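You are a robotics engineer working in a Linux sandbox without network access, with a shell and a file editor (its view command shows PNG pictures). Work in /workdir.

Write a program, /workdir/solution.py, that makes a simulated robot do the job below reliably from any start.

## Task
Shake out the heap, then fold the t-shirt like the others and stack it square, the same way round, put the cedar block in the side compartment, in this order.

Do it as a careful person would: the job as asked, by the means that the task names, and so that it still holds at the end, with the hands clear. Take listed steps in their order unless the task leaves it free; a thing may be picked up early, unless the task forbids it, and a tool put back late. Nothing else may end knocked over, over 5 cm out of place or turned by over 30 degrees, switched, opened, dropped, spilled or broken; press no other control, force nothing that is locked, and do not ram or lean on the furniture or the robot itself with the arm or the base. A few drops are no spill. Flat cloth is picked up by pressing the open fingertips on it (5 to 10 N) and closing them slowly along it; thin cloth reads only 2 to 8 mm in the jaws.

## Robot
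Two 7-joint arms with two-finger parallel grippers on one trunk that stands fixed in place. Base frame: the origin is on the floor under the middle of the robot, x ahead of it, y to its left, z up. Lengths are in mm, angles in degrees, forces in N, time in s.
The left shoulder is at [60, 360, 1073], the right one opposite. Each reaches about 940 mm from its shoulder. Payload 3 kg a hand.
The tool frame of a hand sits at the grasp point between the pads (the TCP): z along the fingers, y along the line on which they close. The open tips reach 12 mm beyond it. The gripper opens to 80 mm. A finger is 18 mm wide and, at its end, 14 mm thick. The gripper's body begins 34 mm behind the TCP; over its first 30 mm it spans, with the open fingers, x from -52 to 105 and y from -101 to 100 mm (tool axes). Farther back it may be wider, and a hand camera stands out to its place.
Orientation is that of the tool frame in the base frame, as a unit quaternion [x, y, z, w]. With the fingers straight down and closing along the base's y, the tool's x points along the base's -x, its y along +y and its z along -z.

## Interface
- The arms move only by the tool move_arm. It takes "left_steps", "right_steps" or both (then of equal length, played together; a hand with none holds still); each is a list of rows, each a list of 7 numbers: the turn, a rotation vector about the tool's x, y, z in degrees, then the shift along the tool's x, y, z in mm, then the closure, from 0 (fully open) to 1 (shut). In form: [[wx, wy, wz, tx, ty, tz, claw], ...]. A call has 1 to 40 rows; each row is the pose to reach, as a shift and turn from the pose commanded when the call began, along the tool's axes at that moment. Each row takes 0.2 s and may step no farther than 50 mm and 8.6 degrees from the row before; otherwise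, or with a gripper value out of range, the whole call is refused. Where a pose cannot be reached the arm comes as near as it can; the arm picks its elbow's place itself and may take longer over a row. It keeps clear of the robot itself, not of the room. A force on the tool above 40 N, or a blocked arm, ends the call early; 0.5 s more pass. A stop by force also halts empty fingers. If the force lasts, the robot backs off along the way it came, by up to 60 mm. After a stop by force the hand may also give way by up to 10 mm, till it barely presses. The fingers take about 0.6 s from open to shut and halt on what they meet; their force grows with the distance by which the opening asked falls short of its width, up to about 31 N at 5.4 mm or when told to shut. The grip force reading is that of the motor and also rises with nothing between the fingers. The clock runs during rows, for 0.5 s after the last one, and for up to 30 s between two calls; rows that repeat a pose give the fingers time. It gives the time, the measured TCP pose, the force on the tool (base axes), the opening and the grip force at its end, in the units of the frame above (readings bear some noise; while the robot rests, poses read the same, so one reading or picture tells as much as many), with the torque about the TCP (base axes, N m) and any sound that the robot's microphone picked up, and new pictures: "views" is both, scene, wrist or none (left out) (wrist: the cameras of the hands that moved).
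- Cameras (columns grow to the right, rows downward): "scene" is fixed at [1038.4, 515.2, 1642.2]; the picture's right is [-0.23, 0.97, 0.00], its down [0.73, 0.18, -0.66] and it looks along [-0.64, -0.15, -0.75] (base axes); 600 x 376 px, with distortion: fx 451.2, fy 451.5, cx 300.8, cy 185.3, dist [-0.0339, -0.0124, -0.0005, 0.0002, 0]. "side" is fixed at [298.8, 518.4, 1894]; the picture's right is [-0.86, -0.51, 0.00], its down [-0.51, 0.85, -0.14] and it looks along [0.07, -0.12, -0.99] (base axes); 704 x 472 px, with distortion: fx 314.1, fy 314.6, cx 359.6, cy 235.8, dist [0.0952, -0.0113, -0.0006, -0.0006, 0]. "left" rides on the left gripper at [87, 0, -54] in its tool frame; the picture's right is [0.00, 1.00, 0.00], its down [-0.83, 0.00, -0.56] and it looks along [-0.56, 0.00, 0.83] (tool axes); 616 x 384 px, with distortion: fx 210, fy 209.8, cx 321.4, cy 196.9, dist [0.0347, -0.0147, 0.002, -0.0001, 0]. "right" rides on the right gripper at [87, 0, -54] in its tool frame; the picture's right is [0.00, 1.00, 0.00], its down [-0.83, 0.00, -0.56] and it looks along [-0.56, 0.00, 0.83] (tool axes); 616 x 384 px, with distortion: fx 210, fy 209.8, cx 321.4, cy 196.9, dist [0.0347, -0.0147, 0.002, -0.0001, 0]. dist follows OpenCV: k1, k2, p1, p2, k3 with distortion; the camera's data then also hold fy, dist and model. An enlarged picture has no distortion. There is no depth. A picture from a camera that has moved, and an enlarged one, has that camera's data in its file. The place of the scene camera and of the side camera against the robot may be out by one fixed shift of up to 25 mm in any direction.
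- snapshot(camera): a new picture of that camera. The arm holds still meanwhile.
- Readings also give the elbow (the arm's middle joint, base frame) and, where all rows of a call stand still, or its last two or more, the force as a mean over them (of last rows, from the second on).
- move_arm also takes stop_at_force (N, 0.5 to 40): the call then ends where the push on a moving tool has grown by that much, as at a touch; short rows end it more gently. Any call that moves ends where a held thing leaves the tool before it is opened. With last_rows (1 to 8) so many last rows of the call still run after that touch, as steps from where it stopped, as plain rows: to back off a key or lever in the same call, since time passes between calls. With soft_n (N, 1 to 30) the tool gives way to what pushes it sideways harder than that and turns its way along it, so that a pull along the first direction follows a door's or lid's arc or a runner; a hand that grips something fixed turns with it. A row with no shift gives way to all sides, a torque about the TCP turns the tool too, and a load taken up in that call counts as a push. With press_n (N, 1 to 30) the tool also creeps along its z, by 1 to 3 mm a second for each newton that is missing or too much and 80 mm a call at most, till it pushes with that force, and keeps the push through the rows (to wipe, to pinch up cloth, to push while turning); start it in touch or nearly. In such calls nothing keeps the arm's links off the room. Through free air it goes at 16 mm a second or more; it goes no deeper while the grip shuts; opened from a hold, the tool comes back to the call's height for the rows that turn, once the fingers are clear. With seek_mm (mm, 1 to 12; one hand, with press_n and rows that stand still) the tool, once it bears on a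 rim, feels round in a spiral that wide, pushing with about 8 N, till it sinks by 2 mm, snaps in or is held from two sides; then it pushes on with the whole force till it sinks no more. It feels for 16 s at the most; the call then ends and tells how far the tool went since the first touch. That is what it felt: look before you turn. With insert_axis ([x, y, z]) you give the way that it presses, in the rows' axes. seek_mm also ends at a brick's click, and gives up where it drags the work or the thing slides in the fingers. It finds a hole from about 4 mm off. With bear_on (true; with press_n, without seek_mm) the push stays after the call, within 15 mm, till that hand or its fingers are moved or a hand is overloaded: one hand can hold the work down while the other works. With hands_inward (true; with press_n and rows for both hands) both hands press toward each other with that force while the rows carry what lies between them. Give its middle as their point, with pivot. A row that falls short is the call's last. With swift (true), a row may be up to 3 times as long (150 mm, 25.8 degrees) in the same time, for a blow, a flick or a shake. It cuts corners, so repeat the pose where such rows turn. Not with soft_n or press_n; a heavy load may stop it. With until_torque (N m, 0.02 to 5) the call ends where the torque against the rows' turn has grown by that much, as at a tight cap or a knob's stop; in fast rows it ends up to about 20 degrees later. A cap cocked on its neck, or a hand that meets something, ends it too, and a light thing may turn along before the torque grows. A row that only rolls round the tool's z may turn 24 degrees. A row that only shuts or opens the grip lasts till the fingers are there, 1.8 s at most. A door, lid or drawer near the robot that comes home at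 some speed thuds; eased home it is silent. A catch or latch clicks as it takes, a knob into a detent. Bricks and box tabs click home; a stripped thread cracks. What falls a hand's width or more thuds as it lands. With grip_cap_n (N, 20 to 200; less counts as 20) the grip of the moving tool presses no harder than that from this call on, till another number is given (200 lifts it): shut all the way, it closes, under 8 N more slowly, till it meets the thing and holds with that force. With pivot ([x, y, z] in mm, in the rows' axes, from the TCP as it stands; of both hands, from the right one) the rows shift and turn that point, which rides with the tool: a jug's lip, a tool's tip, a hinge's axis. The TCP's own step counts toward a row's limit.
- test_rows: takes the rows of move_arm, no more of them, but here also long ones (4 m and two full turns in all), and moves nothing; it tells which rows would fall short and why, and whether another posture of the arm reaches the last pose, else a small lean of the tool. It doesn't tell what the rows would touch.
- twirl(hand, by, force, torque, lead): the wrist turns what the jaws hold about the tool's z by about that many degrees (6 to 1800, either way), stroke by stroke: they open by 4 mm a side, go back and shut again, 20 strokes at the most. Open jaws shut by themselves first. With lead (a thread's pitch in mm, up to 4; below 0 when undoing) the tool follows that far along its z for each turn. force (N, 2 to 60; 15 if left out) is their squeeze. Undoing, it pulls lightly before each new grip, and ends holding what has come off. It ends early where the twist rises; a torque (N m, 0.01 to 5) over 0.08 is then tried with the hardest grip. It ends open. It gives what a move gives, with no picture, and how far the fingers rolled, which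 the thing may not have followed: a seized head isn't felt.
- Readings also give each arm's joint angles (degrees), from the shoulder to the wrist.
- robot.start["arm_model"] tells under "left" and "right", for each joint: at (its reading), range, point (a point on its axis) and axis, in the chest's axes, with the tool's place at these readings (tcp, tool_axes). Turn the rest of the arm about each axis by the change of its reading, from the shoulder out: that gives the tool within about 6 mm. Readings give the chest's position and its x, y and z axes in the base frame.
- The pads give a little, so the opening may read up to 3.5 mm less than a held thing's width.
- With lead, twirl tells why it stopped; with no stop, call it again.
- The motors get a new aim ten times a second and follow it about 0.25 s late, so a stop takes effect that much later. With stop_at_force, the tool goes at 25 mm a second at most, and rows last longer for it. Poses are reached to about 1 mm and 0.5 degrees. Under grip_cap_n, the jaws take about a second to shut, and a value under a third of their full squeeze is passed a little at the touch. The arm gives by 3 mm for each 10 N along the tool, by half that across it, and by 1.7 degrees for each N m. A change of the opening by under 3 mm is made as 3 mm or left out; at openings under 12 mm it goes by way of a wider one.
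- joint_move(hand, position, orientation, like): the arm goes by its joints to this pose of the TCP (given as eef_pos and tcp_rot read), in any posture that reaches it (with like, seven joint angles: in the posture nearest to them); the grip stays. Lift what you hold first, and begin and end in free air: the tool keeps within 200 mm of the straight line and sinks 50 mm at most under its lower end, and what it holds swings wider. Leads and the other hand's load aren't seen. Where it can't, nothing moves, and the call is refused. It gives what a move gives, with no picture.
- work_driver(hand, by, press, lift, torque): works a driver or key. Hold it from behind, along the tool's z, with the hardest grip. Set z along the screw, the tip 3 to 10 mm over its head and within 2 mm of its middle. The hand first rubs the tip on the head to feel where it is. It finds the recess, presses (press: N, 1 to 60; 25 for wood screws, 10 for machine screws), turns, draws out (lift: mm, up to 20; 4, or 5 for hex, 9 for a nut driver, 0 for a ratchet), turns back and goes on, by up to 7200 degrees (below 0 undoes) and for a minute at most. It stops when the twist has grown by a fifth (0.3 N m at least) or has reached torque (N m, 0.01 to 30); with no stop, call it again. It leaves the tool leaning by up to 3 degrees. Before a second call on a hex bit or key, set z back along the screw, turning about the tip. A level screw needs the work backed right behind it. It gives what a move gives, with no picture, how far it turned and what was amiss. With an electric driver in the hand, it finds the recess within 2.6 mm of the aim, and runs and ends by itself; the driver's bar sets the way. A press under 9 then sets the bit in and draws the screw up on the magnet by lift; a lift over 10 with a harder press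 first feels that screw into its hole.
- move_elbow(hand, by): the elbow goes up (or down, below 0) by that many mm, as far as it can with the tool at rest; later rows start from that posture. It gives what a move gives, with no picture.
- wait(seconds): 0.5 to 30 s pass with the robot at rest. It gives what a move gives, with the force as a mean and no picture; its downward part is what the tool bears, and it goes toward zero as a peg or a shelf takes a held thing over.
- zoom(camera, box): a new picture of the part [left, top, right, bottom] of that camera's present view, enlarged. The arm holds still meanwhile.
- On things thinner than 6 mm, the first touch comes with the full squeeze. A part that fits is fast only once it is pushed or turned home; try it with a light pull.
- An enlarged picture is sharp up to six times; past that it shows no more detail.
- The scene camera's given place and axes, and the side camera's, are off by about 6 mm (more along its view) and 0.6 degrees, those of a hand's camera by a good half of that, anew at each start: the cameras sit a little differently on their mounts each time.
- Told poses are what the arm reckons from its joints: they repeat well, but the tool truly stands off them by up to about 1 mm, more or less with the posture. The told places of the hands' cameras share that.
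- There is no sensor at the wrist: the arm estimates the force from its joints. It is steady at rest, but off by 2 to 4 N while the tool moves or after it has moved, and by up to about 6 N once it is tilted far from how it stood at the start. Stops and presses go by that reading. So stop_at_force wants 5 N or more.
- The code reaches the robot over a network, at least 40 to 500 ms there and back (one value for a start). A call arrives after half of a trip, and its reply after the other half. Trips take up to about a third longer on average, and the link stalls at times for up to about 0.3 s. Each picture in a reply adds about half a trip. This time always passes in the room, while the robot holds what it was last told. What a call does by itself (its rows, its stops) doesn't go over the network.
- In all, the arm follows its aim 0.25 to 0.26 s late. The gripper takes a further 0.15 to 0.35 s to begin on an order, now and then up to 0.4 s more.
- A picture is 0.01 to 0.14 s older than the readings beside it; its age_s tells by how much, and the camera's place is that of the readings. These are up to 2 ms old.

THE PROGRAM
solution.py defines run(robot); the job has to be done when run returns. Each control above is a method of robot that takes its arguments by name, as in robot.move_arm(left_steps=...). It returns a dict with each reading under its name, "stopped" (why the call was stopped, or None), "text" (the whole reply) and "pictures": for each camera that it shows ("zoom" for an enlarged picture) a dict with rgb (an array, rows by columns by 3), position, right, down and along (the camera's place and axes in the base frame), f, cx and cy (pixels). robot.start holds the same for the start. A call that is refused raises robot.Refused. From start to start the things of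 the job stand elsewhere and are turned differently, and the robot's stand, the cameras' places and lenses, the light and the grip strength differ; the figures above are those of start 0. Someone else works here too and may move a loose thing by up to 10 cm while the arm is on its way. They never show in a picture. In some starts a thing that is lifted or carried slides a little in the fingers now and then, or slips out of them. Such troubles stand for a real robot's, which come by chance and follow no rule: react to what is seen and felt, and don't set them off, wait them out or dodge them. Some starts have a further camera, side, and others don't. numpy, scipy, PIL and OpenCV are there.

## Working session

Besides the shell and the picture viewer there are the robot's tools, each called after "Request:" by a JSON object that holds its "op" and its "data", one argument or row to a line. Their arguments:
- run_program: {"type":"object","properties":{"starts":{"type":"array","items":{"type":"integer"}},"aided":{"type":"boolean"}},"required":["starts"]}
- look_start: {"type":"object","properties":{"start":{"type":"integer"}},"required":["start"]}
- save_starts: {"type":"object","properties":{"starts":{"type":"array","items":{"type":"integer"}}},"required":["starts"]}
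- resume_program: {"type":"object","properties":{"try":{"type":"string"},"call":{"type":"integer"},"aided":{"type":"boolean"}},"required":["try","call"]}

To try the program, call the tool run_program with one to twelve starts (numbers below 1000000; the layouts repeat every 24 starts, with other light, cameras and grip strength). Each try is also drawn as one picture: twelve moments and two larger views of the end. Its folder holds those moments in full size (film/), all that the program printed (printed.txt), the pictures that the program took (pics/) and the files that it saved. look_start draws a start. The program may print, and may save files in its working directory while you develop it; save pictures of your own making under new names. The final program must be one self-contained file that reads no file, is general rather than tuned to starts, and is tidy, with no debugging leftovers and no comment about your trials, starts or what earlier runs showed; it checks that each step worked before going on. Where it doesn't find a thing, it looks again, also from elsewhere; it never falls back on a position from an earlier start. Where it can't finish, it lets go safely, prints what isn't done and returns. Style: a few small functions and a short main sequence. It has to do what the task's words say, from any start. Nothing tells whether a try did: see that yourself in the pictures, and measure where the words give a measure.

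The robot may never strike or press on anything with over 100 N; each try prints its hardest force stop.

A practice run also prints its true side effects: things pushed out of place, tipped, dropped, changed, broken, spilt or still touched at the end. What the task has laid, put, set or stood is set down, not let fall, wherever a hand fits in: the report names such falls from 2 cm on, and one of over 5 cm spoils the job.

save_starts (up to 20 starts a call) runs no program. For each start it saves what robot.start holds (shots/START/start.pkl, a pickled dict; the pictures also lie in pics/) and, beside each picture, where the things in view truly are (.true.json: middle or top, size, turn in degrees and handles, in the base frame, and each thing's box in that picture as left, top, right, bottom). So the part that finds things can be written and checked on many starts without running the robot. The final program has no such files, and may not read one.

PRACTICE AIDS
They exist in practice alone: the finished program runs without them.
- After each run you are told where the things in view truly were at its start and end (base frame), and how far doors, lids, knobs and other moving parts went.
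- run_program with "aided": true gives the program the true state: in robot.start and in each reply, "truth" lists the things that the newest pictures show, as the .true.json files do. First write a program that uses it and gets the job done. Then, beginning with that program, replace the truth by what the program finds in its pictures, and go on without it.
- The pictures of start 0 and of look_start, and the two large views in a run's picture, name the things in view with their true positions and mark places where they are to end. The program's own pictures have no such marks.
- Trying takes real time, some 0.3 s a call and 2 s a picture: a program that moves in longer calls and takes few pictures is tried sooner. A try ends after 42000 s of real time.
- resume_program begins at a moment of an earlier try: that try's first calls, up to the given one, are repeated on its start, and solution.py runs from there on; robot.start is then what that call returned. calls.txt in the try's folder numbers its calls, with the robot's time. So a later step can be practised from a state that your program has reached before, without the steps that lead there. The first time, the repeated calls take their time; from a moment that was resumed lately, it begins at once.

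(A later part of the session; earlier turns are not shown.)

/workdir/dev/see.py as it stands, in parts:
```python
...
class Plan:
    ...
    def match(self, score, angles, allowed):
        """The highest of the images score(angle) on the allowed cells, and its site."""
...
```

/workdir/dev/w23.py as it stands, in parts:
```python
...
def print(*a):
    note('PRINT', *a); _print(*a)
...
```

View /workdir/tmp/a.png

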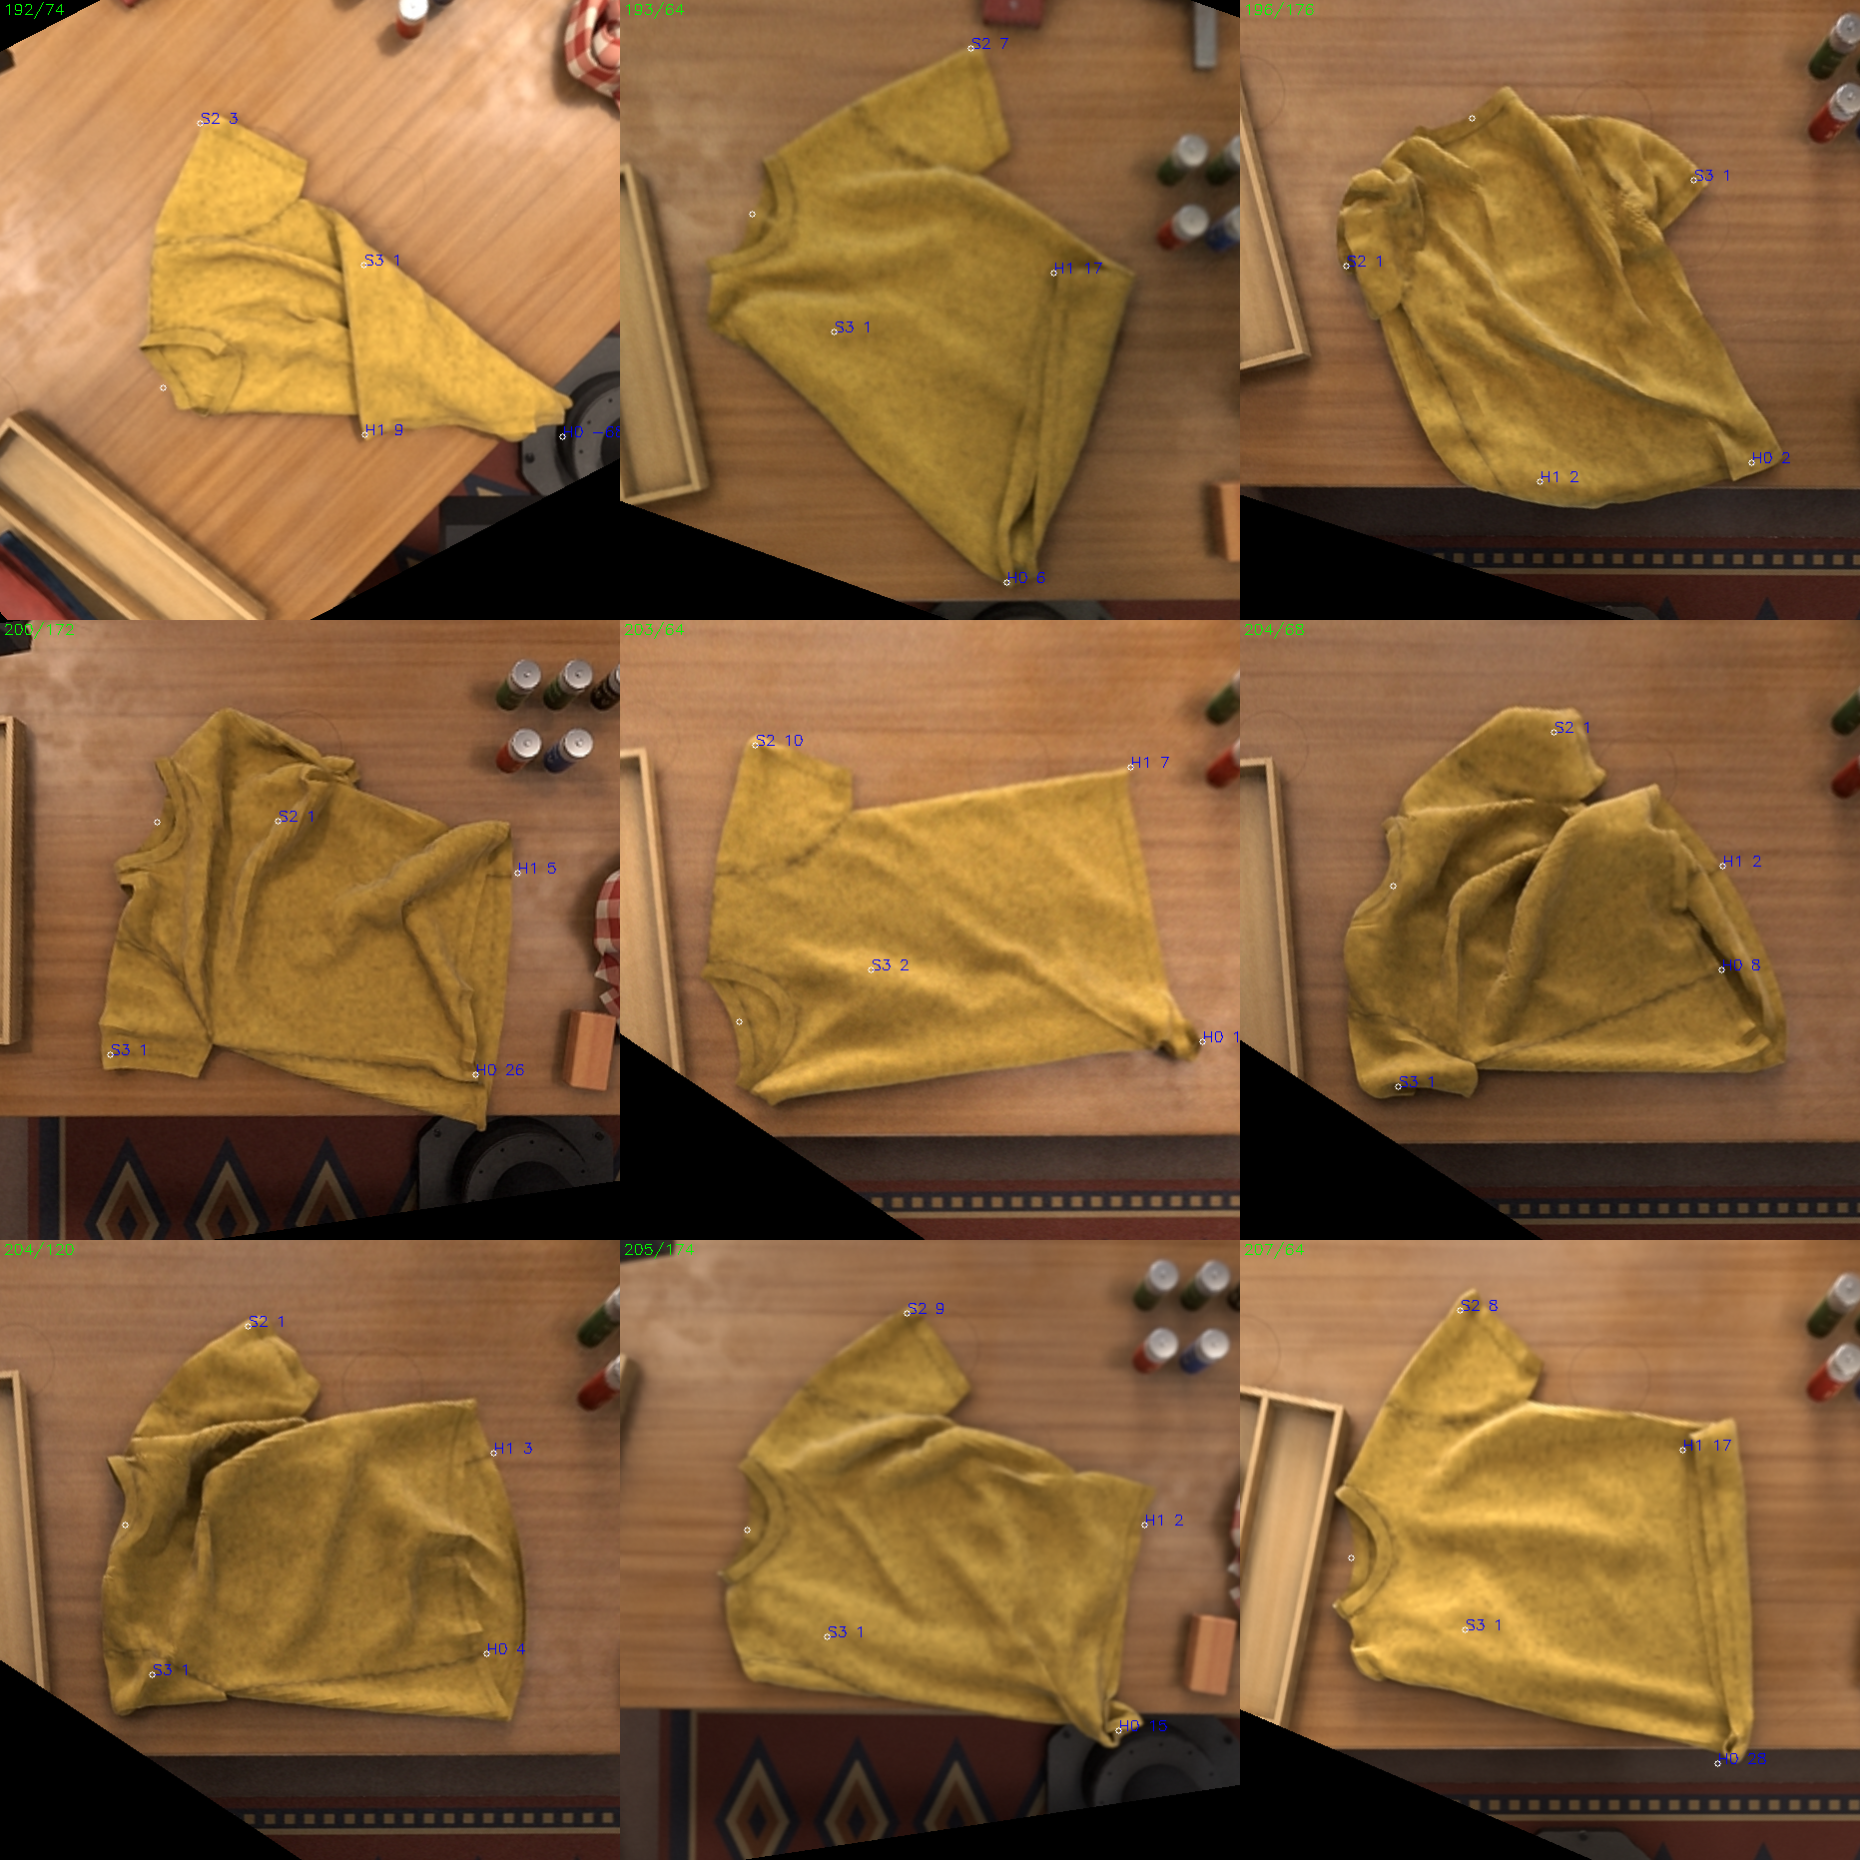

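```bash
cd /workdir; ls runs | sed 's/_start.*//' | sort | uniq -c | tail -14; cat > tmp/ch.py <<'EOF'
# chain table: grips of each attempt against the true corners
import sys,re,glob,numpy as np
norm=lambda v:np.linalg.norm(v,axis=-1)
def truth(l):
    m=re.search(r'\[\[.*\]\] \[.*?\]',l)
    if m: return np.array(re.findall(r'-?\d+',m[0]),float).reshape(5,3)
def hands(l): return {h:(np.array(p.split(),float),float(o)) for h,p,o in re.findall(r'([LR])\[(.*?)\] F\[.*?\] o([\d.]+)',l)}
NM=['H0','H1','S2','S3','N']
for run in sys.argv[1:]:
  for d in sorted(glob.glob(f'runs/{run}_start*')):
    n=d.split('start')[1]; L=open(d+'/log.txt').read().split('\n'); row=''; pend=None; T=None; t=0
    for l in L:
        if m:=re.match(r'  #(\d+) t=([\d.]+)',l): t=float(m[2])
        if (x:=truth(l)) is not None: T=x; fresh=True
        if l.startswith('tip'): pend=l.split()[1][0].upper(); call=None
        H=hands(l) if ' t=' in l else {}
        if pend and pend in H and H[pend][0][2]>780+380 and H[pend][1]<20 and T is not None:
            dd=norm(T-H[pend][0]); k=np.argsort(dd)[:2]
            row+=f' {pend}:'+','.join(f'{NM[i]} {dd[i]:3.0f}' for i in k)+f' o{H[pend][1]:.0f} |'; pend=None
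        if l.startswith('flat'): row+=' '+l[:9]
        if l.startswith('strip'): row+=' strip'
        if l.startswith('PRINT') or l.startswith('STACK OK') :
            print(f'{run}:{n:>3} t{t:3.0f}',row,l.replace('PRINT Beginning the shirt again: ','')[:30]); row=''
    if row: print(f'{run}:{n:>3} t{t:3.0f}',row,'...')
EOF
python3 tmp/ch.py 023 019 018 | cut -c1-200
```

```text
      1 010
      1 011
     12 012
      1 013
     12 014
      1 015
     12 016
      1 017
     12 018
     12 019
      1 020
      1 021
      1 022
     12 023
023:192 t181  R:H0  68,H1 166 o4 | L:S2  26,H1 166 o3 | L:N  16,H1 182 o2 | flat 0.46 the shirt does not lie flat.
023:192 t295  L:S2  20,N 230 o3 | R:S3 122,H0 208 o5 | L:H1  20,N 152 o3 | both hem corners came up toget
023:192 t437  L:H1 111,N 140 o3 | R:S3  40,N 242 o4 | L:S2  22,H1 139 o3 | L:H1  47,N 178 o3 | flat 0.66 the shirt does not lie flat.
023:192 t480  L:N 112,S3 130 o4 | ...
023:193 t143  R:H0   9,H1 267 o3 | L:S2  13,H1 207 o3 | L:N  91,S3 148 o2 | flat 0.79 the hem does not lie flat.
023:193 t380  L:S2 102,N 132 o3 | R:H0  20,H1 259 o4 | L:S2  60,N 118 o3 | L:S3  57,N 185 o3 | flat 0.88 strip STACK OK 380.2
023:194 t288  R:H0  16,H1 265 o6 | L:S2  10,H1 230 o2 | L:N 122,S3 137 o2 | flat 0.89 strip STACK OK 288.0
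023:194 t288  forced.
023:194 t482  L:N  82,S2 159 o4 | R:H0  23,H1 217 o4 | L:S2 118,N 122 o4 | L:S3  79,N 151 o3 | flat 0.9  ...
023:195 t256  R:H0  20,H1 255 o4 | L:S2  69,N 100 o2 | L:H1 112,S3 124 o3 | flat 0.88 strip the fingers caught no cloth.
023:195 t481  L:N  55,S2 195 o4 | R:H0  21,H1 290 o3 | L:S2  12,H1 203 o3 | L:N 102,S3 137 o3 | flat 0.88 strip ...
023:196 t301  R:H0  14,H1 280 o4 | L:S2  17,N 262 o3 | L:N 112,S3 159 o2 | flat 0.84 strip STACK OK 301.0
023:196 t301  forced.
023:196 t471  L:N  94,S2 126 o4 | R:H0  18,H1 263 o2 | L:S2  75,N 128 o4 | L:H1 115,S2 223 o2 | flat 0.8  the shirt lies the wrong way r
023:197 t260  R:H0  12,H1 274 o4 | L:S2  93,N 135 o4 | L:S3 104,N 140 o3 | flat 0.86 strip STACK OK 260.0
023:197 t260  forced.
023:197 t480  L:N  83,S2 133 o4 | R:H0  21,H1 238 o7 | L:S2  57,N 173 o4 | L:N  91,S3 146 o3 | flat 0.91 strip ...
023:200 t282  R:H0  23,H1 275 o4 | L:S2  16,H1 191 o2 | L:N  86,S3 166 o2 | flat 0.86 strip STACK OK 282.0
023:200 t282  forced.
023:200 t440  L:N  61,S2 156 o4 | R:H0  50,H1 264 o2 | L:N  79,S2 171 o3 | L:S3  16,N 235 o3 | flat 0.79 the hem does not lie flat.
023:200 t487  L:S2 108,N 119 o4 | ...
023:203 t155  R:H0  12,H1 253 o4 | L:S2  19,N 266 o2 | L:N  84,S3 167 o3 | flat 0.79 the collar does not show.
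023:203 t283  L:S2  46,N 212 o2 | R:H0  14,H1 280 o4 | L:N  46,S2 213 o3 | L:S2 161,H1 197 o2 | flat 0.74 the shirt does not lie flat.
023:203 t404  R:H0  19,H1 280 o3 | R:S2  96,N 142 o2 | L:H0  25,S3  72 o3 | L:S3  33,N 211 o2 | flat 0.81 the collar does not show.
023:203 t481  R:S3  47,N 231 o2 | R:S2  17,N 251 o3 | L:H0  18,H1 305 o3 | ...
023:204 t170  R:H0 134,H1 204 o2 | L:N  83,S2 140 o5 | L:S3  25,N 185 o4 | flat 0.73 the shirt does not lie flat.
023:204 t317  L:N 100,S2 158 o3 | R:H0  59,H1 220 o3 | L:N  47,H1 186 o6 | L:S3  41,N 161 o5 | flat 0.85 the shirt lies the wrong way r
023:204 t455  R:S3  74,N 159 o3 | R:H1  30,H0 270 o2 | L:N  55,S3 158 o4 | L:S3  64,N 227 o4 | flat 0.64 the shirt does not lie flat.
023:204 t482  L:N  39,S2 191 o3 | ...
023:205 t266  R:H0  13,H1 294 o3 | L:S2  14,H1 201 o2 | L:N 100,S3 143 o3 | flat 0.89 strip STACK OK 266.5
023:205 t266  forced.
023:205 t410  L:N 113,S2 174 o2 | R:H0  18,H1 147 o4 | L:S2  36,N 184 o4 | L:N 125,S3 127 o2 | flat 0.77 the shirt does not lie flat.
023:205 t483  L:S2  95,N 148 o3 | R:H0  21,H1 234 o4 | L:N  31,S3  93 o4 | ...
023:206 t171  R:H0  20,H1 299 o2 | L:S2  20,N 237 o3 | L:S3 101,N 142 o3 | flat 0.9  the shirt slipped from the fin
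023:206 t215  L:S3  21,N  56 o8 | the shirt slipped from the fin
023:206 t287  L:S3  17,N  89 o4 | both hem corners came up toget
023:206 t392  L:N  22,S2  36 o4 | R:H0 133,H1 161 o3 | L:S3  68,N 166 o6 | both hem corners came up toget
023:206 t480  L:N  54,S3 154 o4 | R:H1  21,H0 286 o3 | L:S3  24,N 229 o2 | ...
023:207 t137  R:H0  26,H1 259 o4 | L:S2  19,H1 234 o3 | L:N  90,H1 100 o2 | flat 0.85 the hem does not lie flat.
023:207 t386  L:S2  69,N 155 o3 | R:H0  28,H1 297 o3 | L:S2  23,H1 179 o3 | L:N  90,S3 143 o3 | flat 0.84 strip STACK OK 386.4
019:168 t166  R:H1  15,H0  54 o4 | L:N  28,S3 193 o4 | flat 0.36 the shirt does not lie flat.
019:168 t282  L:S3   6,N 262 o3 | R:S2  29,N 217 o3 | L:S3  32,N 228 o4 | both hem corners came up toget
019:168 t408  L:S3 171,H0 181 o3 | R:S2  24,N 255 o4 | L:S3  16,N 229 o4 | flat 0.74 the shirt does not lie flat.
019:168 t450  L:H0  14,H1 310 o3 | the shirt is not where it was.
019:168 t462  no yellow shirt is to be seen.
019:168 t477  no yellow shirt is to be seen.
019:168 t494  no yellow shirt is to be seen.
019:168 t510  no yellow shirt is to be seen.
019:168 t529  no yellow shirt is to be seen.
019:168 t545  PRINT The t-shirt is not folde
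019:169 t274  R:H0  12,H1 294 o4 | L:S2  15,N 247 o4 | L:S3 107,N 117 o3 | flat 0.86 strip STACK OK 274.1
019:169 t274  forced.
019:169 t404  L:N  76,S2 163 o5 | R:H0  19,H1 241 o3 | L:S2  31,N  54 o3 | both hem corners came up toget
019:169 t514  L:N  39,S2 211 o2 | R:H0  14,H1 278 o4 | L:S2  70,N 128 o5 | both hem corners came up toget
019:169 t776  L:S2  79,N 255 o3 | R:H0  26,H1 301 o2 | L:S2   6,N 230 o4 | L:S3 102,N 150 o3 | flat 0.83 strip PRINT The t-shirt is not folde
019:170 t188  R:H0  18,H1 293 o2 | L:S2  14,N 253 o2 | L:N 127,S3 149 o2 | flat 0.88 strip the sides are not folded evenl
019:170 t320  L:S3 198,N 210 o3 | R:H1  71,H0 179 o3 | L:S3  94,N 105 o4 | both hem corners came up toget
019:170 t425  L:S3  28,N 169 o4 | R:H1  33,H0 206 o4 | L:N  83,S3 126 o3 | both hem corners came up toget
019:170 t555  L:S3  58,N 181 o2 | R:H1  33,H0 208 o3 | L:N  25,S3 204 o3 | L:S2  30,S3 154 o4 | flat 0.36 the shirt does not lie flat.
019:170 t663  L:N   9,S3 178 o3 | R:H1  14,H0 263 o4 | L:N  25,S3 215 o3 | flat 0.62 PRINT The t-shirt is not folde
019:171 t145  R:H0  18,S3 293 o3 | L:S2  16,H1 141 o2 | stopped in row 4 (left hand): 
019:171 t385  L:S2  56,N 157 o5 | L:N  97,S3 151 o2 | flat 0.8  strip the folded shirt does not sit 
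019:171 t557  L:N  91,S2 212 o2 | R:H0  59,H1 240 o3 | L:S2  26,H1 184 o3 | L:N 102,H1 119 o3 | flat 0.83 the hem does not lie flat.
019:171 t802  L:N 122,S2 122 o3 | R:H0  13,H1 276 o4 | L:S2  60,N 156 o3 | L:S3 110,N 137 o2 | flat 0.88 strip PRINT The t-shirt is not folde
019:172 t315  R:H0  21,H1 276 o3 | L:S2  11,H1 226 o4 | L:N 108,S3 143 o3 | flat 0.88 strip the folded shirt does not sit 
019:172 t506  L:N 101,S2 129 o3 | R:H0  13,H1 303 o3 | L:S2  16,H1 194 o4 | L:S3 110,N 145 o3 | flat 0.91 the fingers caught no cloth.
019:172 t628  L:S2  90,N 144 o3 | R:H0   7,H1 278 o3 | L:S2  48,N 161 o3 | PRINT The t-shirt is not folde
019:173 t128  R:H1 127,H0 137 o4 | L:N  24,H0 176 o4 | both hem corners came up toget
019:173 t253  L:N  55,S3 182 o2 | R:H1  17,H0 281 o3 | L:N  71,S3 166 o4 | L:S2  44,N 182 o4 | flat 0.89 the shirt lies the wrong way r
019:173 t384  L:S2 108,N 112 o3 | R:H0  16,H1 292 o2 | L:S2  42,N 106 o4 | L:S3 100,H1 115 o2 | flat 0.42 the shirt does not lie flat.
019:173 t501  L:S2  17,N 243 o4 | R:H0  91,S3 267 o2 | L:S2  10,N 241 o3 | L:N  35,H1  70 o4 | flat 0.37 the shirt does not lie flat.
019:173 t636  L:S2  16,N 239 o3 | R:S3  18,N 234 o4 | L:H1  20,H0 278 o3 | L:S2  47,N 195 o4 | flat 0.82 PRINT The t-shirt is not folde
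019:176 t271  R:H0  13,H1 313 o2 | L:S2  18,H1 179 o4 | L:S3  97,N 161 o2 | flat 0.85 strip a finger came down on somethin
019:176 t452  R:N  44,S2 174 o4 | R:H0  27,H1  74 o3 | L:N  54,S3 172 o3 | both hem corners came up toget
019:176 t581  L:N  65,S2 186 o3 | R:H1  11,H0 289 o4 | L:S3  80,N 114 o3 | flat 0.53 the shirt does not lie flat.
019:176 t723  R:H1  79,S2 234 o2 | R:S3  84,N 158 o4 | L:H1  21,S2  77 o3 | L:H0  17,S3 265 o3 | flat 0.87 PRINT The t-shirt is not folde
019:177 t312  R:H0  17,H1 286 o3 | L:S2  12,H1 231 o3 | L:N 119,S3 144 o2 | flat 0.83 strip the collar does not show.
019:177 t438  L:N  59,S2 148 o2 | R:H1  25,H0 241 o3 | L:N  82,S3 151 o4 | flat 0.39 the shirt does not lie flat.
019:177 t542  L:S3  22,N 226 o4 | R:H1  31,H0 255 o3 | L:N  79,S3 144 o3 | flat 0.51 the shirt does not lie flat.
019:177 t656  L:S3  21,N 235 o4 | R:H1  83,H0 242 o2 | L:N  50,S2  83 o2 | L:S2  11,H0 141 o4 | flat 0.47 PRINT The t-shirt is not folde
019:178 t139  R:H0  16,H1 268 o5 | L:S2  46,N 183 o3 | flat 0.43 the shirt does not lie flat.
019:178 t286  R:H0  87,H1 223 o4 | R:S2  60,N 186 o4 | L:H0  22,H1 249 o3 | L:S3  25,N 219 o3 | flat 0.85 the shirt lies the wrong way r
019:178 t394  R:S2  94,N 219 o4 | R:S3  14,N 252 o3 | L:S2   3,N 213 o3 | flat 0.72 the shirt does not lie flat.
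019:178 t531  L:S2  71,N 175 o4 | R:H0  37,S3 284 o3 | L:S2   9,H1 148 o3 | L:N  75,S3 173 o3 | flat 0.74 the shirt does not lie flat.
019:178 t645  L:S2  41,N 213 o3 | R:H0  21,H1 273 o4 | L:S2  90,N 142 o7 | flat 0.48 PRINT The t-shirt is not folde
019:179 t299  R:H0  17,H1 255 o4 | L:S2  22,N 238 o2 | L:N 115,S3 147 o2 | flat 0.84 strip the folded shirt does not sit 
019:179 t430  L:N  61,S2 185 o4 | R:H0  47,H1  57 o4 | L:N  26,S2 177 o5 | both hem corners came up toget
019:179 t664  R:S2  97,N 131 o4 | R:H0  13,H1 297 o3 | L:S2  16,H1 214 o3 | L:N 102,S3 151 o4 | flat 0.82 strip STACK OK 663.5
019:181 t128  R:H0  24,H1 288 o3 | L:S2  30,H1 165 o4 | stopped in row 4 (left hand): 
019:181 t336  L:S2  20,N 223 o6 | L:S3  95,N 134 o3 | flat 0.9  strip an arm could not get where it 
019:181 t370  an arm could not get where it 
019:181 t532  R:S3  16,N 261 o6 | L:S2  19,N 198 o2 | flat 0.71 the shirt does not lie flat.
019:181 t642  L:H1  20,H0 307 o4 | R:S3  84,N 242 o3 | L:S2  31,H1  84 o4 | PRINT The t-shirt is not folde
019:183 t113  R:H0  15,H1 273 o4 | L:S2   7,N 227 o3 | both hem corners came up toget
019:183 t374  L:S2 100,N 141 o3 | R:H0  17,H1 273 o4 | L:S2  14,N 231 o2 | L:N 129,S3 148 o2 | flat 0.83 strip STACK OK 373.7
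018:144 t124  R:H0  40,H1 106 o4 | L:S3  23,N 253 o4 | an arm could not get where it 
018:144 t265  R:S2  58,N 232 o3 | L:S3  18,N 230 o3 | L:H0  99,H1 222 o2 | flat 0.72 the shirt does not lie flat.
018:144 t375  R:S2 109,N 125 o2 | L:H0  31,H1 260 o4 | L:S3  33,H1  39 o4 | flat 0.56 the shirt does not lie flat.
018:144 t456  L:N 108,S2 123 o2 | PRINT The t-shirt is not folde
018:145 t375  R:H0  28,H1 262 o2 | L:S2  11,N 150 o5 | L:N 100,S3 140 o3 | flat 0.89 strip ...
018:146 t333  R:H0  17,H1 303 o3 | L:S2  19,H1 196 o2 | L:N 134,S3 139 o2 | flat 0.89 strip PRINT Beginning the block agai
018:147 t222  R:H0  22,H1 267 o4 | L:S2  40,N 153 o5 | L:S3  87,N 138 o3 | flat 0.9  strip the sides are not folded evenl
018:147 t264  L:N  71,S2 144 o5 | the shirt is not where it was.
018:147 t290  the fingers caught no cloth.
018:147 t321  the fingers caught no cloth.
018:147 t350  the fingers caught no cloth.
018:147 t380  the fingers caught no cloth.
018:147 t409  the fingers caught no cloth.
018:147 t439  the fingers caught no cloth.
018:147 t467  PRINT The t-shirt is not folde
018:148 t266  R:H0  29,H1 237 o3 | L:S2   6,N 238 o3 | L:N 111,S3 157 o2 | flat 0.83 strip the folded shirt does not sit 
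018:148 t414  L:N 111,S2 119 o4 | R:H0  19,H1 278 o3 | L:S2  61,N 129 o3 | L:S2  46,S3 103 o3 | flat 0.36 the shirt does not lie flat.
018:148 t502  R:H0  34,H1 266 o3 | L:S2  15,N 233 o4 | L:N  76,H1  94 o3 | flat 0.45 PRINT The t-shirt is not folde
018:149 t 55  PRINT Nothing is done: the tra
018:152 t106  R:H0 122,H1 185 o2 | L:S2  64,N 109 o7 | an arm could not get where it 
018:152 t123  stopped in row 21 (left hand):
018:152 t285  R:S3  78,N  83 o4 | L:H1  30,H0 130 o2 | L:H1 131,S3 191 o3 | flat 0.53 the shirt does not lie flat.
018:152 t350  R:S3  58,N 109 o8 | L:H1  28,H0 268 o3 | an arm could not get where it 
018:152 t373  the shirt is not where it was.
018:152 t394  stopped in row 2 (right hand):
018:152 t399  stopped in row 2 (right hand):
018:152 t404  stopped in row 2 (right hand):
018:152 t409  stopped in row 2 (right hand):
018:152 t413  stopped in row 2 (right hand):
018:152 t418  stopped in row 2 (right hand):
018:152 t423  PRINT The t-shirt is not folde
018:153 t267  R:H0  14,H1 283 o3 | L:S2  12,N 233 o4 | L:N 109,S3 141 o2 | flat 0.86 strip the collar does not show.
018:153 t364  L:N  48,S2 169 o3 | R:H1  20,H0  41 o4 | L:N  44,S2  44 o3 | an arm could not get where it 
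018:153 t478  R:H1  32,H0  49 o4 | L:N  24,S2 142 o4 | L:S3  15,N 240 o5 | flat 0.72 PRINT The t-shirt is not folde
018:155 t315  R:H0  28,H1 281 o2 | L:S2   9,N 240 o5 | L:S3 127,N 128 o3 | flat 0.86 strip ...
018:157 t234  R:H0  12,H1 252 o3 | L:S2   6,N 252 o3 | L:N  81,H1 103 o3 | flat 0.78 strip the sides are not folded evenl
018:157 t385  R:N  23,S2 189 o3 | R:H1  61,H0 236 o2 | L:S3  63,N 127 o5 | L:S2  63,N 204 o3 | flat 0.72 the shirt does not lie flat.
018:157 t514  R:H1  99,H0 208 o2 | L:N 117,S2 118 o4 | L:H0 148,H1 195 o2 | flat 0.71 PRINT The t-shirt is not folde
018:159 t248  R:H0  14,H1 272 o3 | L:S2  69,N 171 o3 | L:S3 108,N 154 o2 | flat 0.89 strip the folded shirt does not sit 
018:159 t337  L:N  54,S2 197 o3 | R:H0  15,H1 150 o3 | L:S2  54,N 157 o5 | the hands hold the shirt by th
018:159 t375  stopped in row 4 (right hand):
018:159 t509  R:S3   9,N 233 o4 | L:H1  20,H0 300 o3 | L:S2  55,N 194 o3 | flat 0.81 PRINT The t-shirt is not folde
018:167 t260  R:H0  24,H1 275 o2 | L:S2   8,N 260 o3 | L:N 118,S3 142 o2 | flat 0.88 strip the collar does not show.
018:167 t558  L:N  81,S2 146 o3 | R:H0  28,H1 292 o3 | L:S2   8,S3 152 o3 | L:N  89,S3 164 o3 | flat 0.81 strip ...
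```

```bash
cd /workdir; cat tmp/h2.py; python3 tmp/h2.py 023 | cut -c1-200
```

```text
from lib import *
def T(l):
    v=[float(x) for x in re.findall(r'-?\d+\.?\d*',l.split('None' if 'None' in l else ('right' if 'right' in l else 'left'))[1])]
    return np.array(v[:15]).reshape(5,3) if len(v)>=15 else None
def hands(l): return {h:(np.array(p.split(),float),float(o)) for h,p,o in re.findall(r'([LR])\[(.*?)\].*? o([\d.]+)',l)}
K=('H0','H1','S2','S3','N')
for run in sys.argv[1:]:
  for d in sorted(glob.glob(f'runs/{run}_start*')):
    n=int(d.split('start')[1]); L=open(d+'/log.txt').read().split('\n'); first=True
    for i,l in enumerate(L):
      if l.startswith('AGAIN'): first=True
      if l.startswith('taut') and first:
        first=False
        k=max(j for j in range(i) if L[j].startswith('tip left')); s=max(j for j in range(k) if L[j].startswith('site'))
        site=np.array(re.search(r'\[(.*?)\]',L[s])[1].split(),float)
        ev=[(T(L[j]),hands(L[j+1])['R'][0]) for j in range(s,k) if 'move_arm None' in L[j] and T(L[j]) is not None and 'R' in hands(L[j+1])]
        if len(ev)<3: continue
        t,p=ev[-3]; held=np.argmin(norm(t-p))
        if held>1 or norm(t-p)[held]>45 or norm(t-p)[1-held]<150: continue
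        S=2+held; f=lambda q:str(np.int32([*spot_of(site,q),q[2]-780]))
        q=np.array(re.search(r'\[(.*?)\]',L[k])[1].split(),float)
        print(n,K[held],'len S',int(p[2]-t[S,2]),'N',int(p[2]-t[4,2]),'| at',int(ev[-2][1][2]-780),'S',f(ev[-2][0][S]),'N',f(ev[-2][0][4]),'| end S',f(ev[-1][0][S]),'N',f(ev[-1][0][4]),'pinch',np.int32(spot_of(site,q)),l.split()[2],'TUCK' if spot_of(site,ev[-1][0][S])[0]-spot_of(site,q)[0]>12 else '')
193 H0 len S 481 N 432 | at 476 S [-149   98   17] N [-82 135  65] | end S [-50 -28   6] N [93 11  2] pinch [-34 -26] 510 
193 H0 len S 484 N 411 | at 475 S [-93 111  23] N [-129   54   96] | end S [26 15  1] N [ 20 -82   5] pinch [-41  35] 510 TUCK
194 H0 len S 484 N 428 | at 476 S [-153  -79   -5] N [-92 -89  54] | end S [-26  -2   7] N [89  5 12] pinch [-14  -3] 508 
194 H0 len S 479 N 415 | at 474 S [-90 -70  -9] N [-77 -96  57] | end S [ 50 -30   1] N [90 15  7] pinch [-15  40] 502 TUCK
195 H0 len S 467 N 419 | at 476 S [-65  53  12] N [-136  -78   60] | end S [ 74 126   1] N [ 99 -33  12] pinch [84 62] 508 
195 H0 len S 502 N 419 | at 475 S [-158  -35    1] N [-122   36   60] | end S [-2  3 11] N [108  56   2] pinch [14  0] 508 
196 H0 len S 493 N 434 | at 475 S [-135   65    8] N [-98   0  56] | end S [-27  68   4] N [63 11  9] pinch [-14  68] 509 
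196 H0 len S 468 N 403 | at 474 S [-106  -18   13] N [-100   84   78] | end S [ 15 -37   1] N [81 66  2] pinch [ 2 27] 505 TUCK
197 H0 len S 490 N 431 | at 472 S [-11 -66   1] N [ -13 -147   43] | end S [13 15  1] N [ 81 -19   7] pinch [ 5 -1] 498 
197 H0 len S 451 N 380 | at 475 S [-71 -55  11] N [ -62 -170   83] | end S [ 56 107   1] N [113  12   3] pinch [23 61] 469 TUCK
200 H0 len S 478 N 414 | at 475 S [-107   75    1] N [-14  -9  63] | end S [ 9 58  4] N [144  -8   1] pinch [20 61] 509 
203 H0 len S 492 N 426 | at 475 S [-204  -60   23] N [-104   -5   55] | end S [-23  15   6] N [75 71  2] pinch [-15  19] 508 
203 H0 len S 493 N 441 | at 475 S [  -9 -126    1] N [-149  -72   33] | end S [ 127 -101    7] N [21  9  2] pinch [-13   1] 485 TUCK
204 H1 len S 473 N 415 | at 475 S [ -16 -131    2] N [-148  -32   59] | end S [ 102 -115    1] N [74 60  2] pinch [32 32] 485 TUCK
205 H0 len S 494 N 427 | at 474 S [-134  -37    8] N [ -36 -139   46] | end S [-3 21  1] N [151 -53   1] pinch [ 8 29] 509 
205 H0 len S 456 N 419 | at 474 S [-102 -133   11] N [-82 -58  57] | end S [ 32 -86   8] N [106  35   2] pinch [ 19 -46] 483 TUCK
206 H0 len S 504 N 458 | at 476 S [-185   39   16] N [-24  44  27] | end S [-74 -53   5] N [22 77  2] pinch [-54 -46] 510 
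206 H1 len S 484 N 410 | at 474 S [-35 103   1] N [-61 -69  74] | end S [ -4 125   4] N [119 -61  15] pinch [ 14 105] 508 
207 H0 len S 469 N 418 | at 476 S [-154  -34    8] N [ -64 -101   65] | end S [-4 56  2] N [126  36   5] pinch [ 5 56] 509 
207 H0 len S 496 N 415 | at 476 S [-128  -88  -16] N [-101  -74   66] | end S [-37  22   7] N [98 39  4] pinch [-18  29] 509 
```

```bash
cd /workdir; grep -n "hang_out(" dev/job_019.py dev/job_018.py dev/job_016.py | cut -c1-200; cat > tmp/ch2.py <<'EOF'
import sys,re,glob,numpy as np
norm=lambda v:np.linalg.norm(v,axis=-1)
def truth(l):
    m=re.search(r'\[\[.*\]\] \[.*?\]',l)
    if m: return np.array(re.findall(r'-?\d+',m[0]),float).reshape(5,3)
def hands(l): return {h:(np.array(p.split(),float),float(o),np.array(f.split(),float)) for h,p,f,o in re.findall(r'([LR])\[(.*?)\] F\[(.*?)\] o([\d.]+)',l)}
NM=['H0','H1','S2','S3','N']; out=[]
for run in sys.argv[1:]:
  for d in sorted(glob.glob(f'runs/{run}_start*')):
    n=d.split('start')[1]; L=open(d+'/log.txt').read().split('\n'); T=None; st=0; TH=None
    for i,l in enumerate(L):
        if (x:=truth(l)) is not None: T=x
        H=hands(l) if ' t=' in l else {}
        if len(H)==2 and truth(L[i-1]) is not None: TH=(T,H)
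        if l.startswith('AGAIN'): st=0
        if l.startswith('taut') and st==0:
            st=1; T_,H_=TH; s=''
            for h in 'RL':
                dd=norm(T_-H_[h][0]); k=np.argsort(dd)[:2]; s+=f' {h}:'+','.join(f'{NM[i]} {dd[i]:3.0f}' for i in k)
            j=next(j for j in range(i,len(L)) if L[j].startswith(('tip','site','AGAIN','HALT','END')) or j==len(L)-1)
            ts=[x.split()[2] for x in L[i:j] if x.startswith('taut')]
            res=next((x[:40] for x in L[i:] if x.startswith(('AGAIN','neck'))),'')
            Hh=hands(L[i-1]); f=[Hh[h][2][:2] for h in 'LR'] if len(Hh)==2 else ''
            out.append((int(ts[0]),f'{run}:{n:>3} {s} taut {ts} {"stop" if "stopped" in L[i-1] else "    "} {res[:4] if res.startswith("neck") else res[6:]}'))
for _,s in sorted(out): print(s)
EOF
python3 tmp/ch2.py 023 019 018 016| cut -c1-160
```

```text
dev/job_019.py:277:def hang_out(arms, middle, across, height, longest):
dev/job_019.py:451:    length = hang_out(arms, place(site, 100), site[2] + 90, 430, 510)
dev/job_019.py:458:    gap = hang_out(arms, place(site, 160), site[2] - 90, 470, 430)
dev/job_019.py:499:    length = hang_out(arms, strip[:2], strip[2], 440, 405)
dev/job_018.py:274:def hang_out(arms, middle, across, height, shortest, longest):
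dev/job_018.py:294:    gap = hang_out(arms, place(site, (hang - low) / 2), across, hang + 105, *lengths)
dev/job_018.py:502:    gap = hang_out(arms, strip[:2], strip[2], 440, 320, 420)
dev/job_016.py:241:def hang_out(arms, middle, across, height, longest):
dev/job_016.py:258:    gap = hang_out(arms, place(site, (hang - low) / 2), across, hang + 105, longest)
dev/job_016.py:373:    gap = hang_out(arms, strip[:2], strip[2], 440, 420)
019:173  R:H1  88,H0 143 L:N  26,S2 202 taut ['324'] stop both hem corners came up together 
019:179  R:H0  50,H1  72 L:N  27,S2 179 taut ['362'] stop both hem corners came up together 
023:192  R:S3 116,H0 206 L:H1  20,N 212 taut ['375', '380'] stop both hem corners came up together 
019:181  R:S3  77,N 239 L:S2  29,H1  88 taut ['378'] stop both hem corners came up together 
023:206  R:H0  84,H1 209 L:S3  21,N  74 taut ['381'] stop the shirt slipped from the fingers
019:170  R:H1  48,H0 216 L:N  75,S3 130 taut ['387'] stop both hem corners came up together 
023:206  R:H0  81,H1 209 L:S3  18,N  99 taut ['392', '404', '423', '427'] stop both hem corners came up together 
023:206  R:H0 137,H1 171 L:S3  68,N 167 taut ['393', '412', '422', '425'] stop both hem corners came up together 
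018:144  R:H0 108,H1 134 L:S3  23,N 252 taut ['400'] stop an arm could not get where it was 
019:169  R:H0  15,H1 287 L:S2  68,N 127 taut ['400'] stop both hem corners came up together 
019:169  R:H0  20,H1 253 L:S2  31,N  53 taut ['412'] stop both hem corners came up together 
019:183  R:H0  16,H1 287 L:S2   8,N 229 taut ['414'] stop both hem corners came up together 
019:176  R:H0  29,H1  95 L:N  51,S3 168 taut ['422'] stop both hem corners came up together 
018:153  R:H1  21,H0  43 L:N  48,S2 157 taut ['428'] stop an arm could not get where it was 
019:172  R:H0   9,H1 266 L:S2  49,N 161 taut ['429'] stop both hem corners came up together 
016:135  R:H1  28,H0  50 L:N  14,S2 118 taut ['431'] stop 
018:159  R:H0  14,H1 179 L:S2  55,N 162 taut ['433'] stop the hands hold the shirt by the wr
019:170  R:H1  87,H0 201 L:S3  96,N 106 taut ['437'] stop both hem corners came up together 
018:152  R:H0  98,H1 184 L:S2  67,N 103 taut ['438'] stop an arm could not get where it was 
023:192  R:S3  67,N 253 L:S2  21,H1 183 taut ['443', '453', '456'] stop the shirt does not lie flat ['  Fi
019:168  R:S2  31,N 220 L:S3  31,N 249 taut ['444'] stop both hem corners came up together 
023:204  R:H0 132,H1 204 L:N  84,S2 142 taut ['452', '470', '477'] stop the shirt does not lie flat ['  Fi
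019:168  R:H1  16,H0  61 L:N  27,S3 208 taut ['453'] stop the shirt does not lie flat ['  Fi
018:152  R:S3  57,N 136 L:H1  27,H0 262 taut ['454'] stop an arm could not get where it was 
023:192  R:H0  68,H1 194 L:S2  26,N 224 taut ['454', '469', '481', '489'] stop the shirt does not lie flat ['  Fi
019:178  R:H0  22,H1 293 L:S2  92,N 143 taut ['456'] stop the shirt does not lie flat ['  Fi
023:204  R:H0  49,H1 206 L:N  46,H1 186 taut ['462', '469'] stop the shirt lies the wrong way round
018:144  R:S2  84,N 262 L:S3  16,N 247 taut ['467'] stop the shirt does not lie flat ['  Fi
019:176  R:H1  11,H0 295 L:S3  81,N 115 taut ['467'] stop the shirt does not lie flat ['  Fi
023:197  R:H0  21,H1 270 L:S2  57,N 178 taut ['469', '479', '491'] stop neck
018:153  R:H1  36,H0 108 L:N  23,S2 143 taut ['474'] stop the shirt does not lie flat ['  Fi
018:157  R:H1  63,H0 240 L:S3  64,N 130 taut ['474'] stop the shirt does not lie flat ['  Fi
019:168  R:S2  25,N 260 L:S3  15,N 245 taut ['476'] stop the shirt does not lie flat ['  Fi
019:177  R:H1  26,H0 215 L:N  83,S3 151 taut ['476'] stop the shirt does not lie flat ['  Fi
019:178  R:S3  14,N 235 L:S2   4,N 212 taut ['478'] stop the shirt does not lie flat ['  Fi
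019:170  R:H1  14,H0 277 L:N  25,S3 215 taut ['480'] stop the shirt does not lie flat ['  Fi
019:178  R:H0  16,H1 268 L:S2  45,N 184 taut ['480'] stop the shirt does not lie flat ['  Fi
018:157  R:H1 114,H0 192 L:N 117,S2 120 taut ['481'] stop the shirt does not lie flat ['  Fi
019:177  R:H1  31,H0 264 L:N  79,S3 148 taut ['483'] stop the shirt does not lie flat ['  Fi
019:181  R:S3  16,N 250 L:S2  18,N 244 taut ['483'] stop the shirt does not lie flat ['  Fi
023:205  R:H0  17,H1 206 L:S2  37,N 187 taut ['483', '504'] stop the shirt does not lie flat ['  Fi
018:144  R:S2 103,N 149 L:H0  42,H1 240 taut ['485'] stop the shirt does not lie flat ['  Fi
023:203  R:H0  14,H1 267 L:N  44,S2 212 taut ['485'] stop the shirt does not lie flat ['  Fi
023:204  R:H1  32,H0 239 L:N  55,S3 158 taut ['485', '504'] stop the shirt does not lie flat ['  Fi
019:181  R:H0  25,H1 293 L:S2  30,N 226 taut ['486'] stop stopped in row 4 (left hand): the 
019:171  R:H0  20,S3 296 L:S2  55,N 157 taut ['487'] stop neck
019:177  R:H1  89,H0 251 L:N  50,S2  89 taut ['487'] stop the shirt does not lie flat ['  Fi
018:152  R:S3  60,N  89 L:H1  22,H0 285 taut ['488'] stop the shirt does not lie flat ['  Fi
019:178  R:S2  64,N 177 L:H0  22,H1 250 taut ['488'] stop the shirt lies the wrong way round
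019:176  R:S3  67,N 155 L:H1  21,H0 273 taut ['489'] stop the shirt lies the wrong way round
019:173  R:H0  89,S3 267 L:S2  10,N 244 taut ['490'] stop the shirt does not lie flat ['  Fi
019:181  R:H0  23,H1 280 L:S2  20,N 214 taut ['490'] stop neck
016:120  R:H1  22,H0 308 L:N  98,S3 131 taut ['492'] stop neck
018:148  R:H0  35,H1 272 L:S2  15,N 236 taut ['492'] stop the shirt does not lie flat ['  Fi
018:148  R:H0  27,H1 269 L:S2  60,N 129 taut ['493'] stop the shirt does not lie flat ['  Fi
019:173  R:H1  16,H0 304 L:N  71,S3 165 taut ['493'] stop the shirt lies the wrong way round
018:147  R:H0  24,H1 268 L:S2  40,N 163 taut ['494'] stop neck
019:172  R:H0  22,H1 274 L:S2  12,H1 226 taut ['494'] stop neck
016:139  R:H0  17,H1 254 L:S2  53,N 175 taut ['495'] stop neck
016:126  R:H0  15,H1 278 L:S2  64,N 152 taut ['496'] stop neck
018:155  R:H0  25,H1 277 L:S2  10,N 239 taut ['496'] stop neck
018:148  R:H0  28,H1 254 L:S2   6,N 240 taut ['498'] stop neck
019:173  R:S3  19,N 243 L:H1  18,H0 279 taut ['498'] stop the collar does not show ['       
023:197  R:H0  13,H1 276 L:S2  94,N 136 taut ['498'] stop neck
018:157  R:H0  12,H1 260 L:S2   6,N 248 taut ['500'] stop neck
019:171  R:H0  14,H1 278 L:S2  61,N 163 taut ['500'] stop neck
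019:172  R:H0  13,H1 266 L:S2  16,H1 193 taut ['500'] stop neck
019:170  R:H1  24,H0 266 L:N  25,S3 205 taut ['501'] stop the shirt does not lie flat ['  Fi
023:194  R:H0  24,H1 294 L:S2 118,N 122 taut ['502'] stop neck
018:159  R:H0  13,H1 276 L:S2  67,N 171 taut ['504'] stop neck
019:173  R:H0  16,H1 304 L:S2  42,N 106 taut ['504'] stop the shirt does not lie flat ['  Fi
023:196  R:H0  27,H1 282 L:S2  75,N 129 taut ['505'] stop the shirt lies the wrong way round
019:171  R:H0  54,H1 245 L:S2  26,N 218 taut ['506'] stop the hem does not lie flat ['  File
016:122  R:H0   5,H1 286 L:S2  18,N 225 taut ['507'] stop neck
016:125  R:H0  16,H1 278 L:S2  46,N 208 taut ['507']      
019:179  R:H0  17,H1 267 L:S2  22,N 238 taut ['507'] stop neck
016:128  R:H0  13,H1 272 L:S2  14,N 253 taut ['508']      neck
016:134  R:H0  24,H1 269 L:S2  69,S3 133 taut ['508']      neck
018:153  R:H0  14,H1 278 L:S2  11,N 232 taut ['508']      neck
019:171  R:H0  18,S3 282 L:S2  17,H1 225 taut ['508']      stopped in row 4 (left hand): the 
019:178  R:H0  36,H1 250 L:S2   8,H1 148 taut ['508']      the shirt does not lie flat ['  Fi
023:194  R:H0  17,H1 267 L:S2  11,H1 231 taut ['508']      neck
023:195  R:H0  19,H1 268 L:S2  71,N 190 taut ['508']      neck
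023:195  R:H0  20,H1 294 L:S2  13,N 245 taut ['508']      neck
023:203  R:H0  10,H1 261 L:S2  19,N 266 taut ['508']      the collar does not show ['       
023:206  R:H1  20,H0 281 L:S3  26,N 231 taut ['508']      
016:124  R:H0  11,H1 297 L:S2  23,N 255 taut ['509']      neck
016:130  R:H0  10,H1 265 L:S2  30,N 147 taut ['509']      neck
016:131  R:H0  12,H1 288 L:S2  15,N 240 taut ['509']      neck
018:167  R:H0  28,S3 289 L:S2   6,S3 155 taut ['509']      neck
019:169  R:H0  12,H1 301 L:S2  15,N 247 taut ['509']      neck
019:169  R:H0  26,H1 302 L:S2   6,N 230 taut ['509']      neck
019:170  R:H0  17,H1 292 L:S2  15,N 254 taut ['509']      neck
019:176  R:H0  12,H1 269 L:S2  18,H1 181 taut ['509']      neck
019:177  R:H0  17,H1 263 L:S2  10,H1 231 taut ['509']      neck
019:179  R:H0  14,H1 270 L:S2  16,H1 214 taut ['509']      neck
019:183  R:H0  17,H1 276 L:S2  14,N 232 taut ['509']      neck
023:196  R:H0  15,H1 287 L:S2  17,N 261 taut ['509']      neck
023:200  R:H0  25,H1 243 L:S2  14,H1 193 taut ['509']      neck
023:203  R:S2  16,N 254 L:H0  18,H1 305 taut ['509']      
023:203  R:S2 102,N 136 L:H0  24,S3  74 taut ['509']      the collar does not show ['       
023:205  R:H0  13,H1 292 L:S2  14,N 263 taut ['509']      neck
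023:207  R:H0  26,H1 263 L:S2  18,H1 235 taut ['509']      the hem does not lie flat ['  File
023:207  R:H0  29,H1 264 L:S2  24,H1 180 taut ['509']      neck
018:145  R:H0  18,H1 284 L:S2  10,N 151 taut ['510']      neck
018:146  R:H0  17,H1 271 L:S2  19,H1 197 taut ['510']      neck
018:159  R:S3   9,N 236 L:H1  21,H0 299 taut ['510']      the collar does not show ['       
018:167  R:H0  24,H1 291 L:S2   8,N 260 taut ['510']      neck
023:193  R:H0   8,H1 258 L:S2  13,H1 207 taut ['510']      the hem does not lie flat ['  File
023:193  R:H0  20,H1 278 L:S2  60,N 117 taut ['510']      neck
023:200  R:H0  61,H1 260 L:N  80,S2 171 taut ['510']      the hem does not lie flat ['  File
023:206  R:H0  19,H1 300 L:S2  18,N 237 taut ['510']      neck
```

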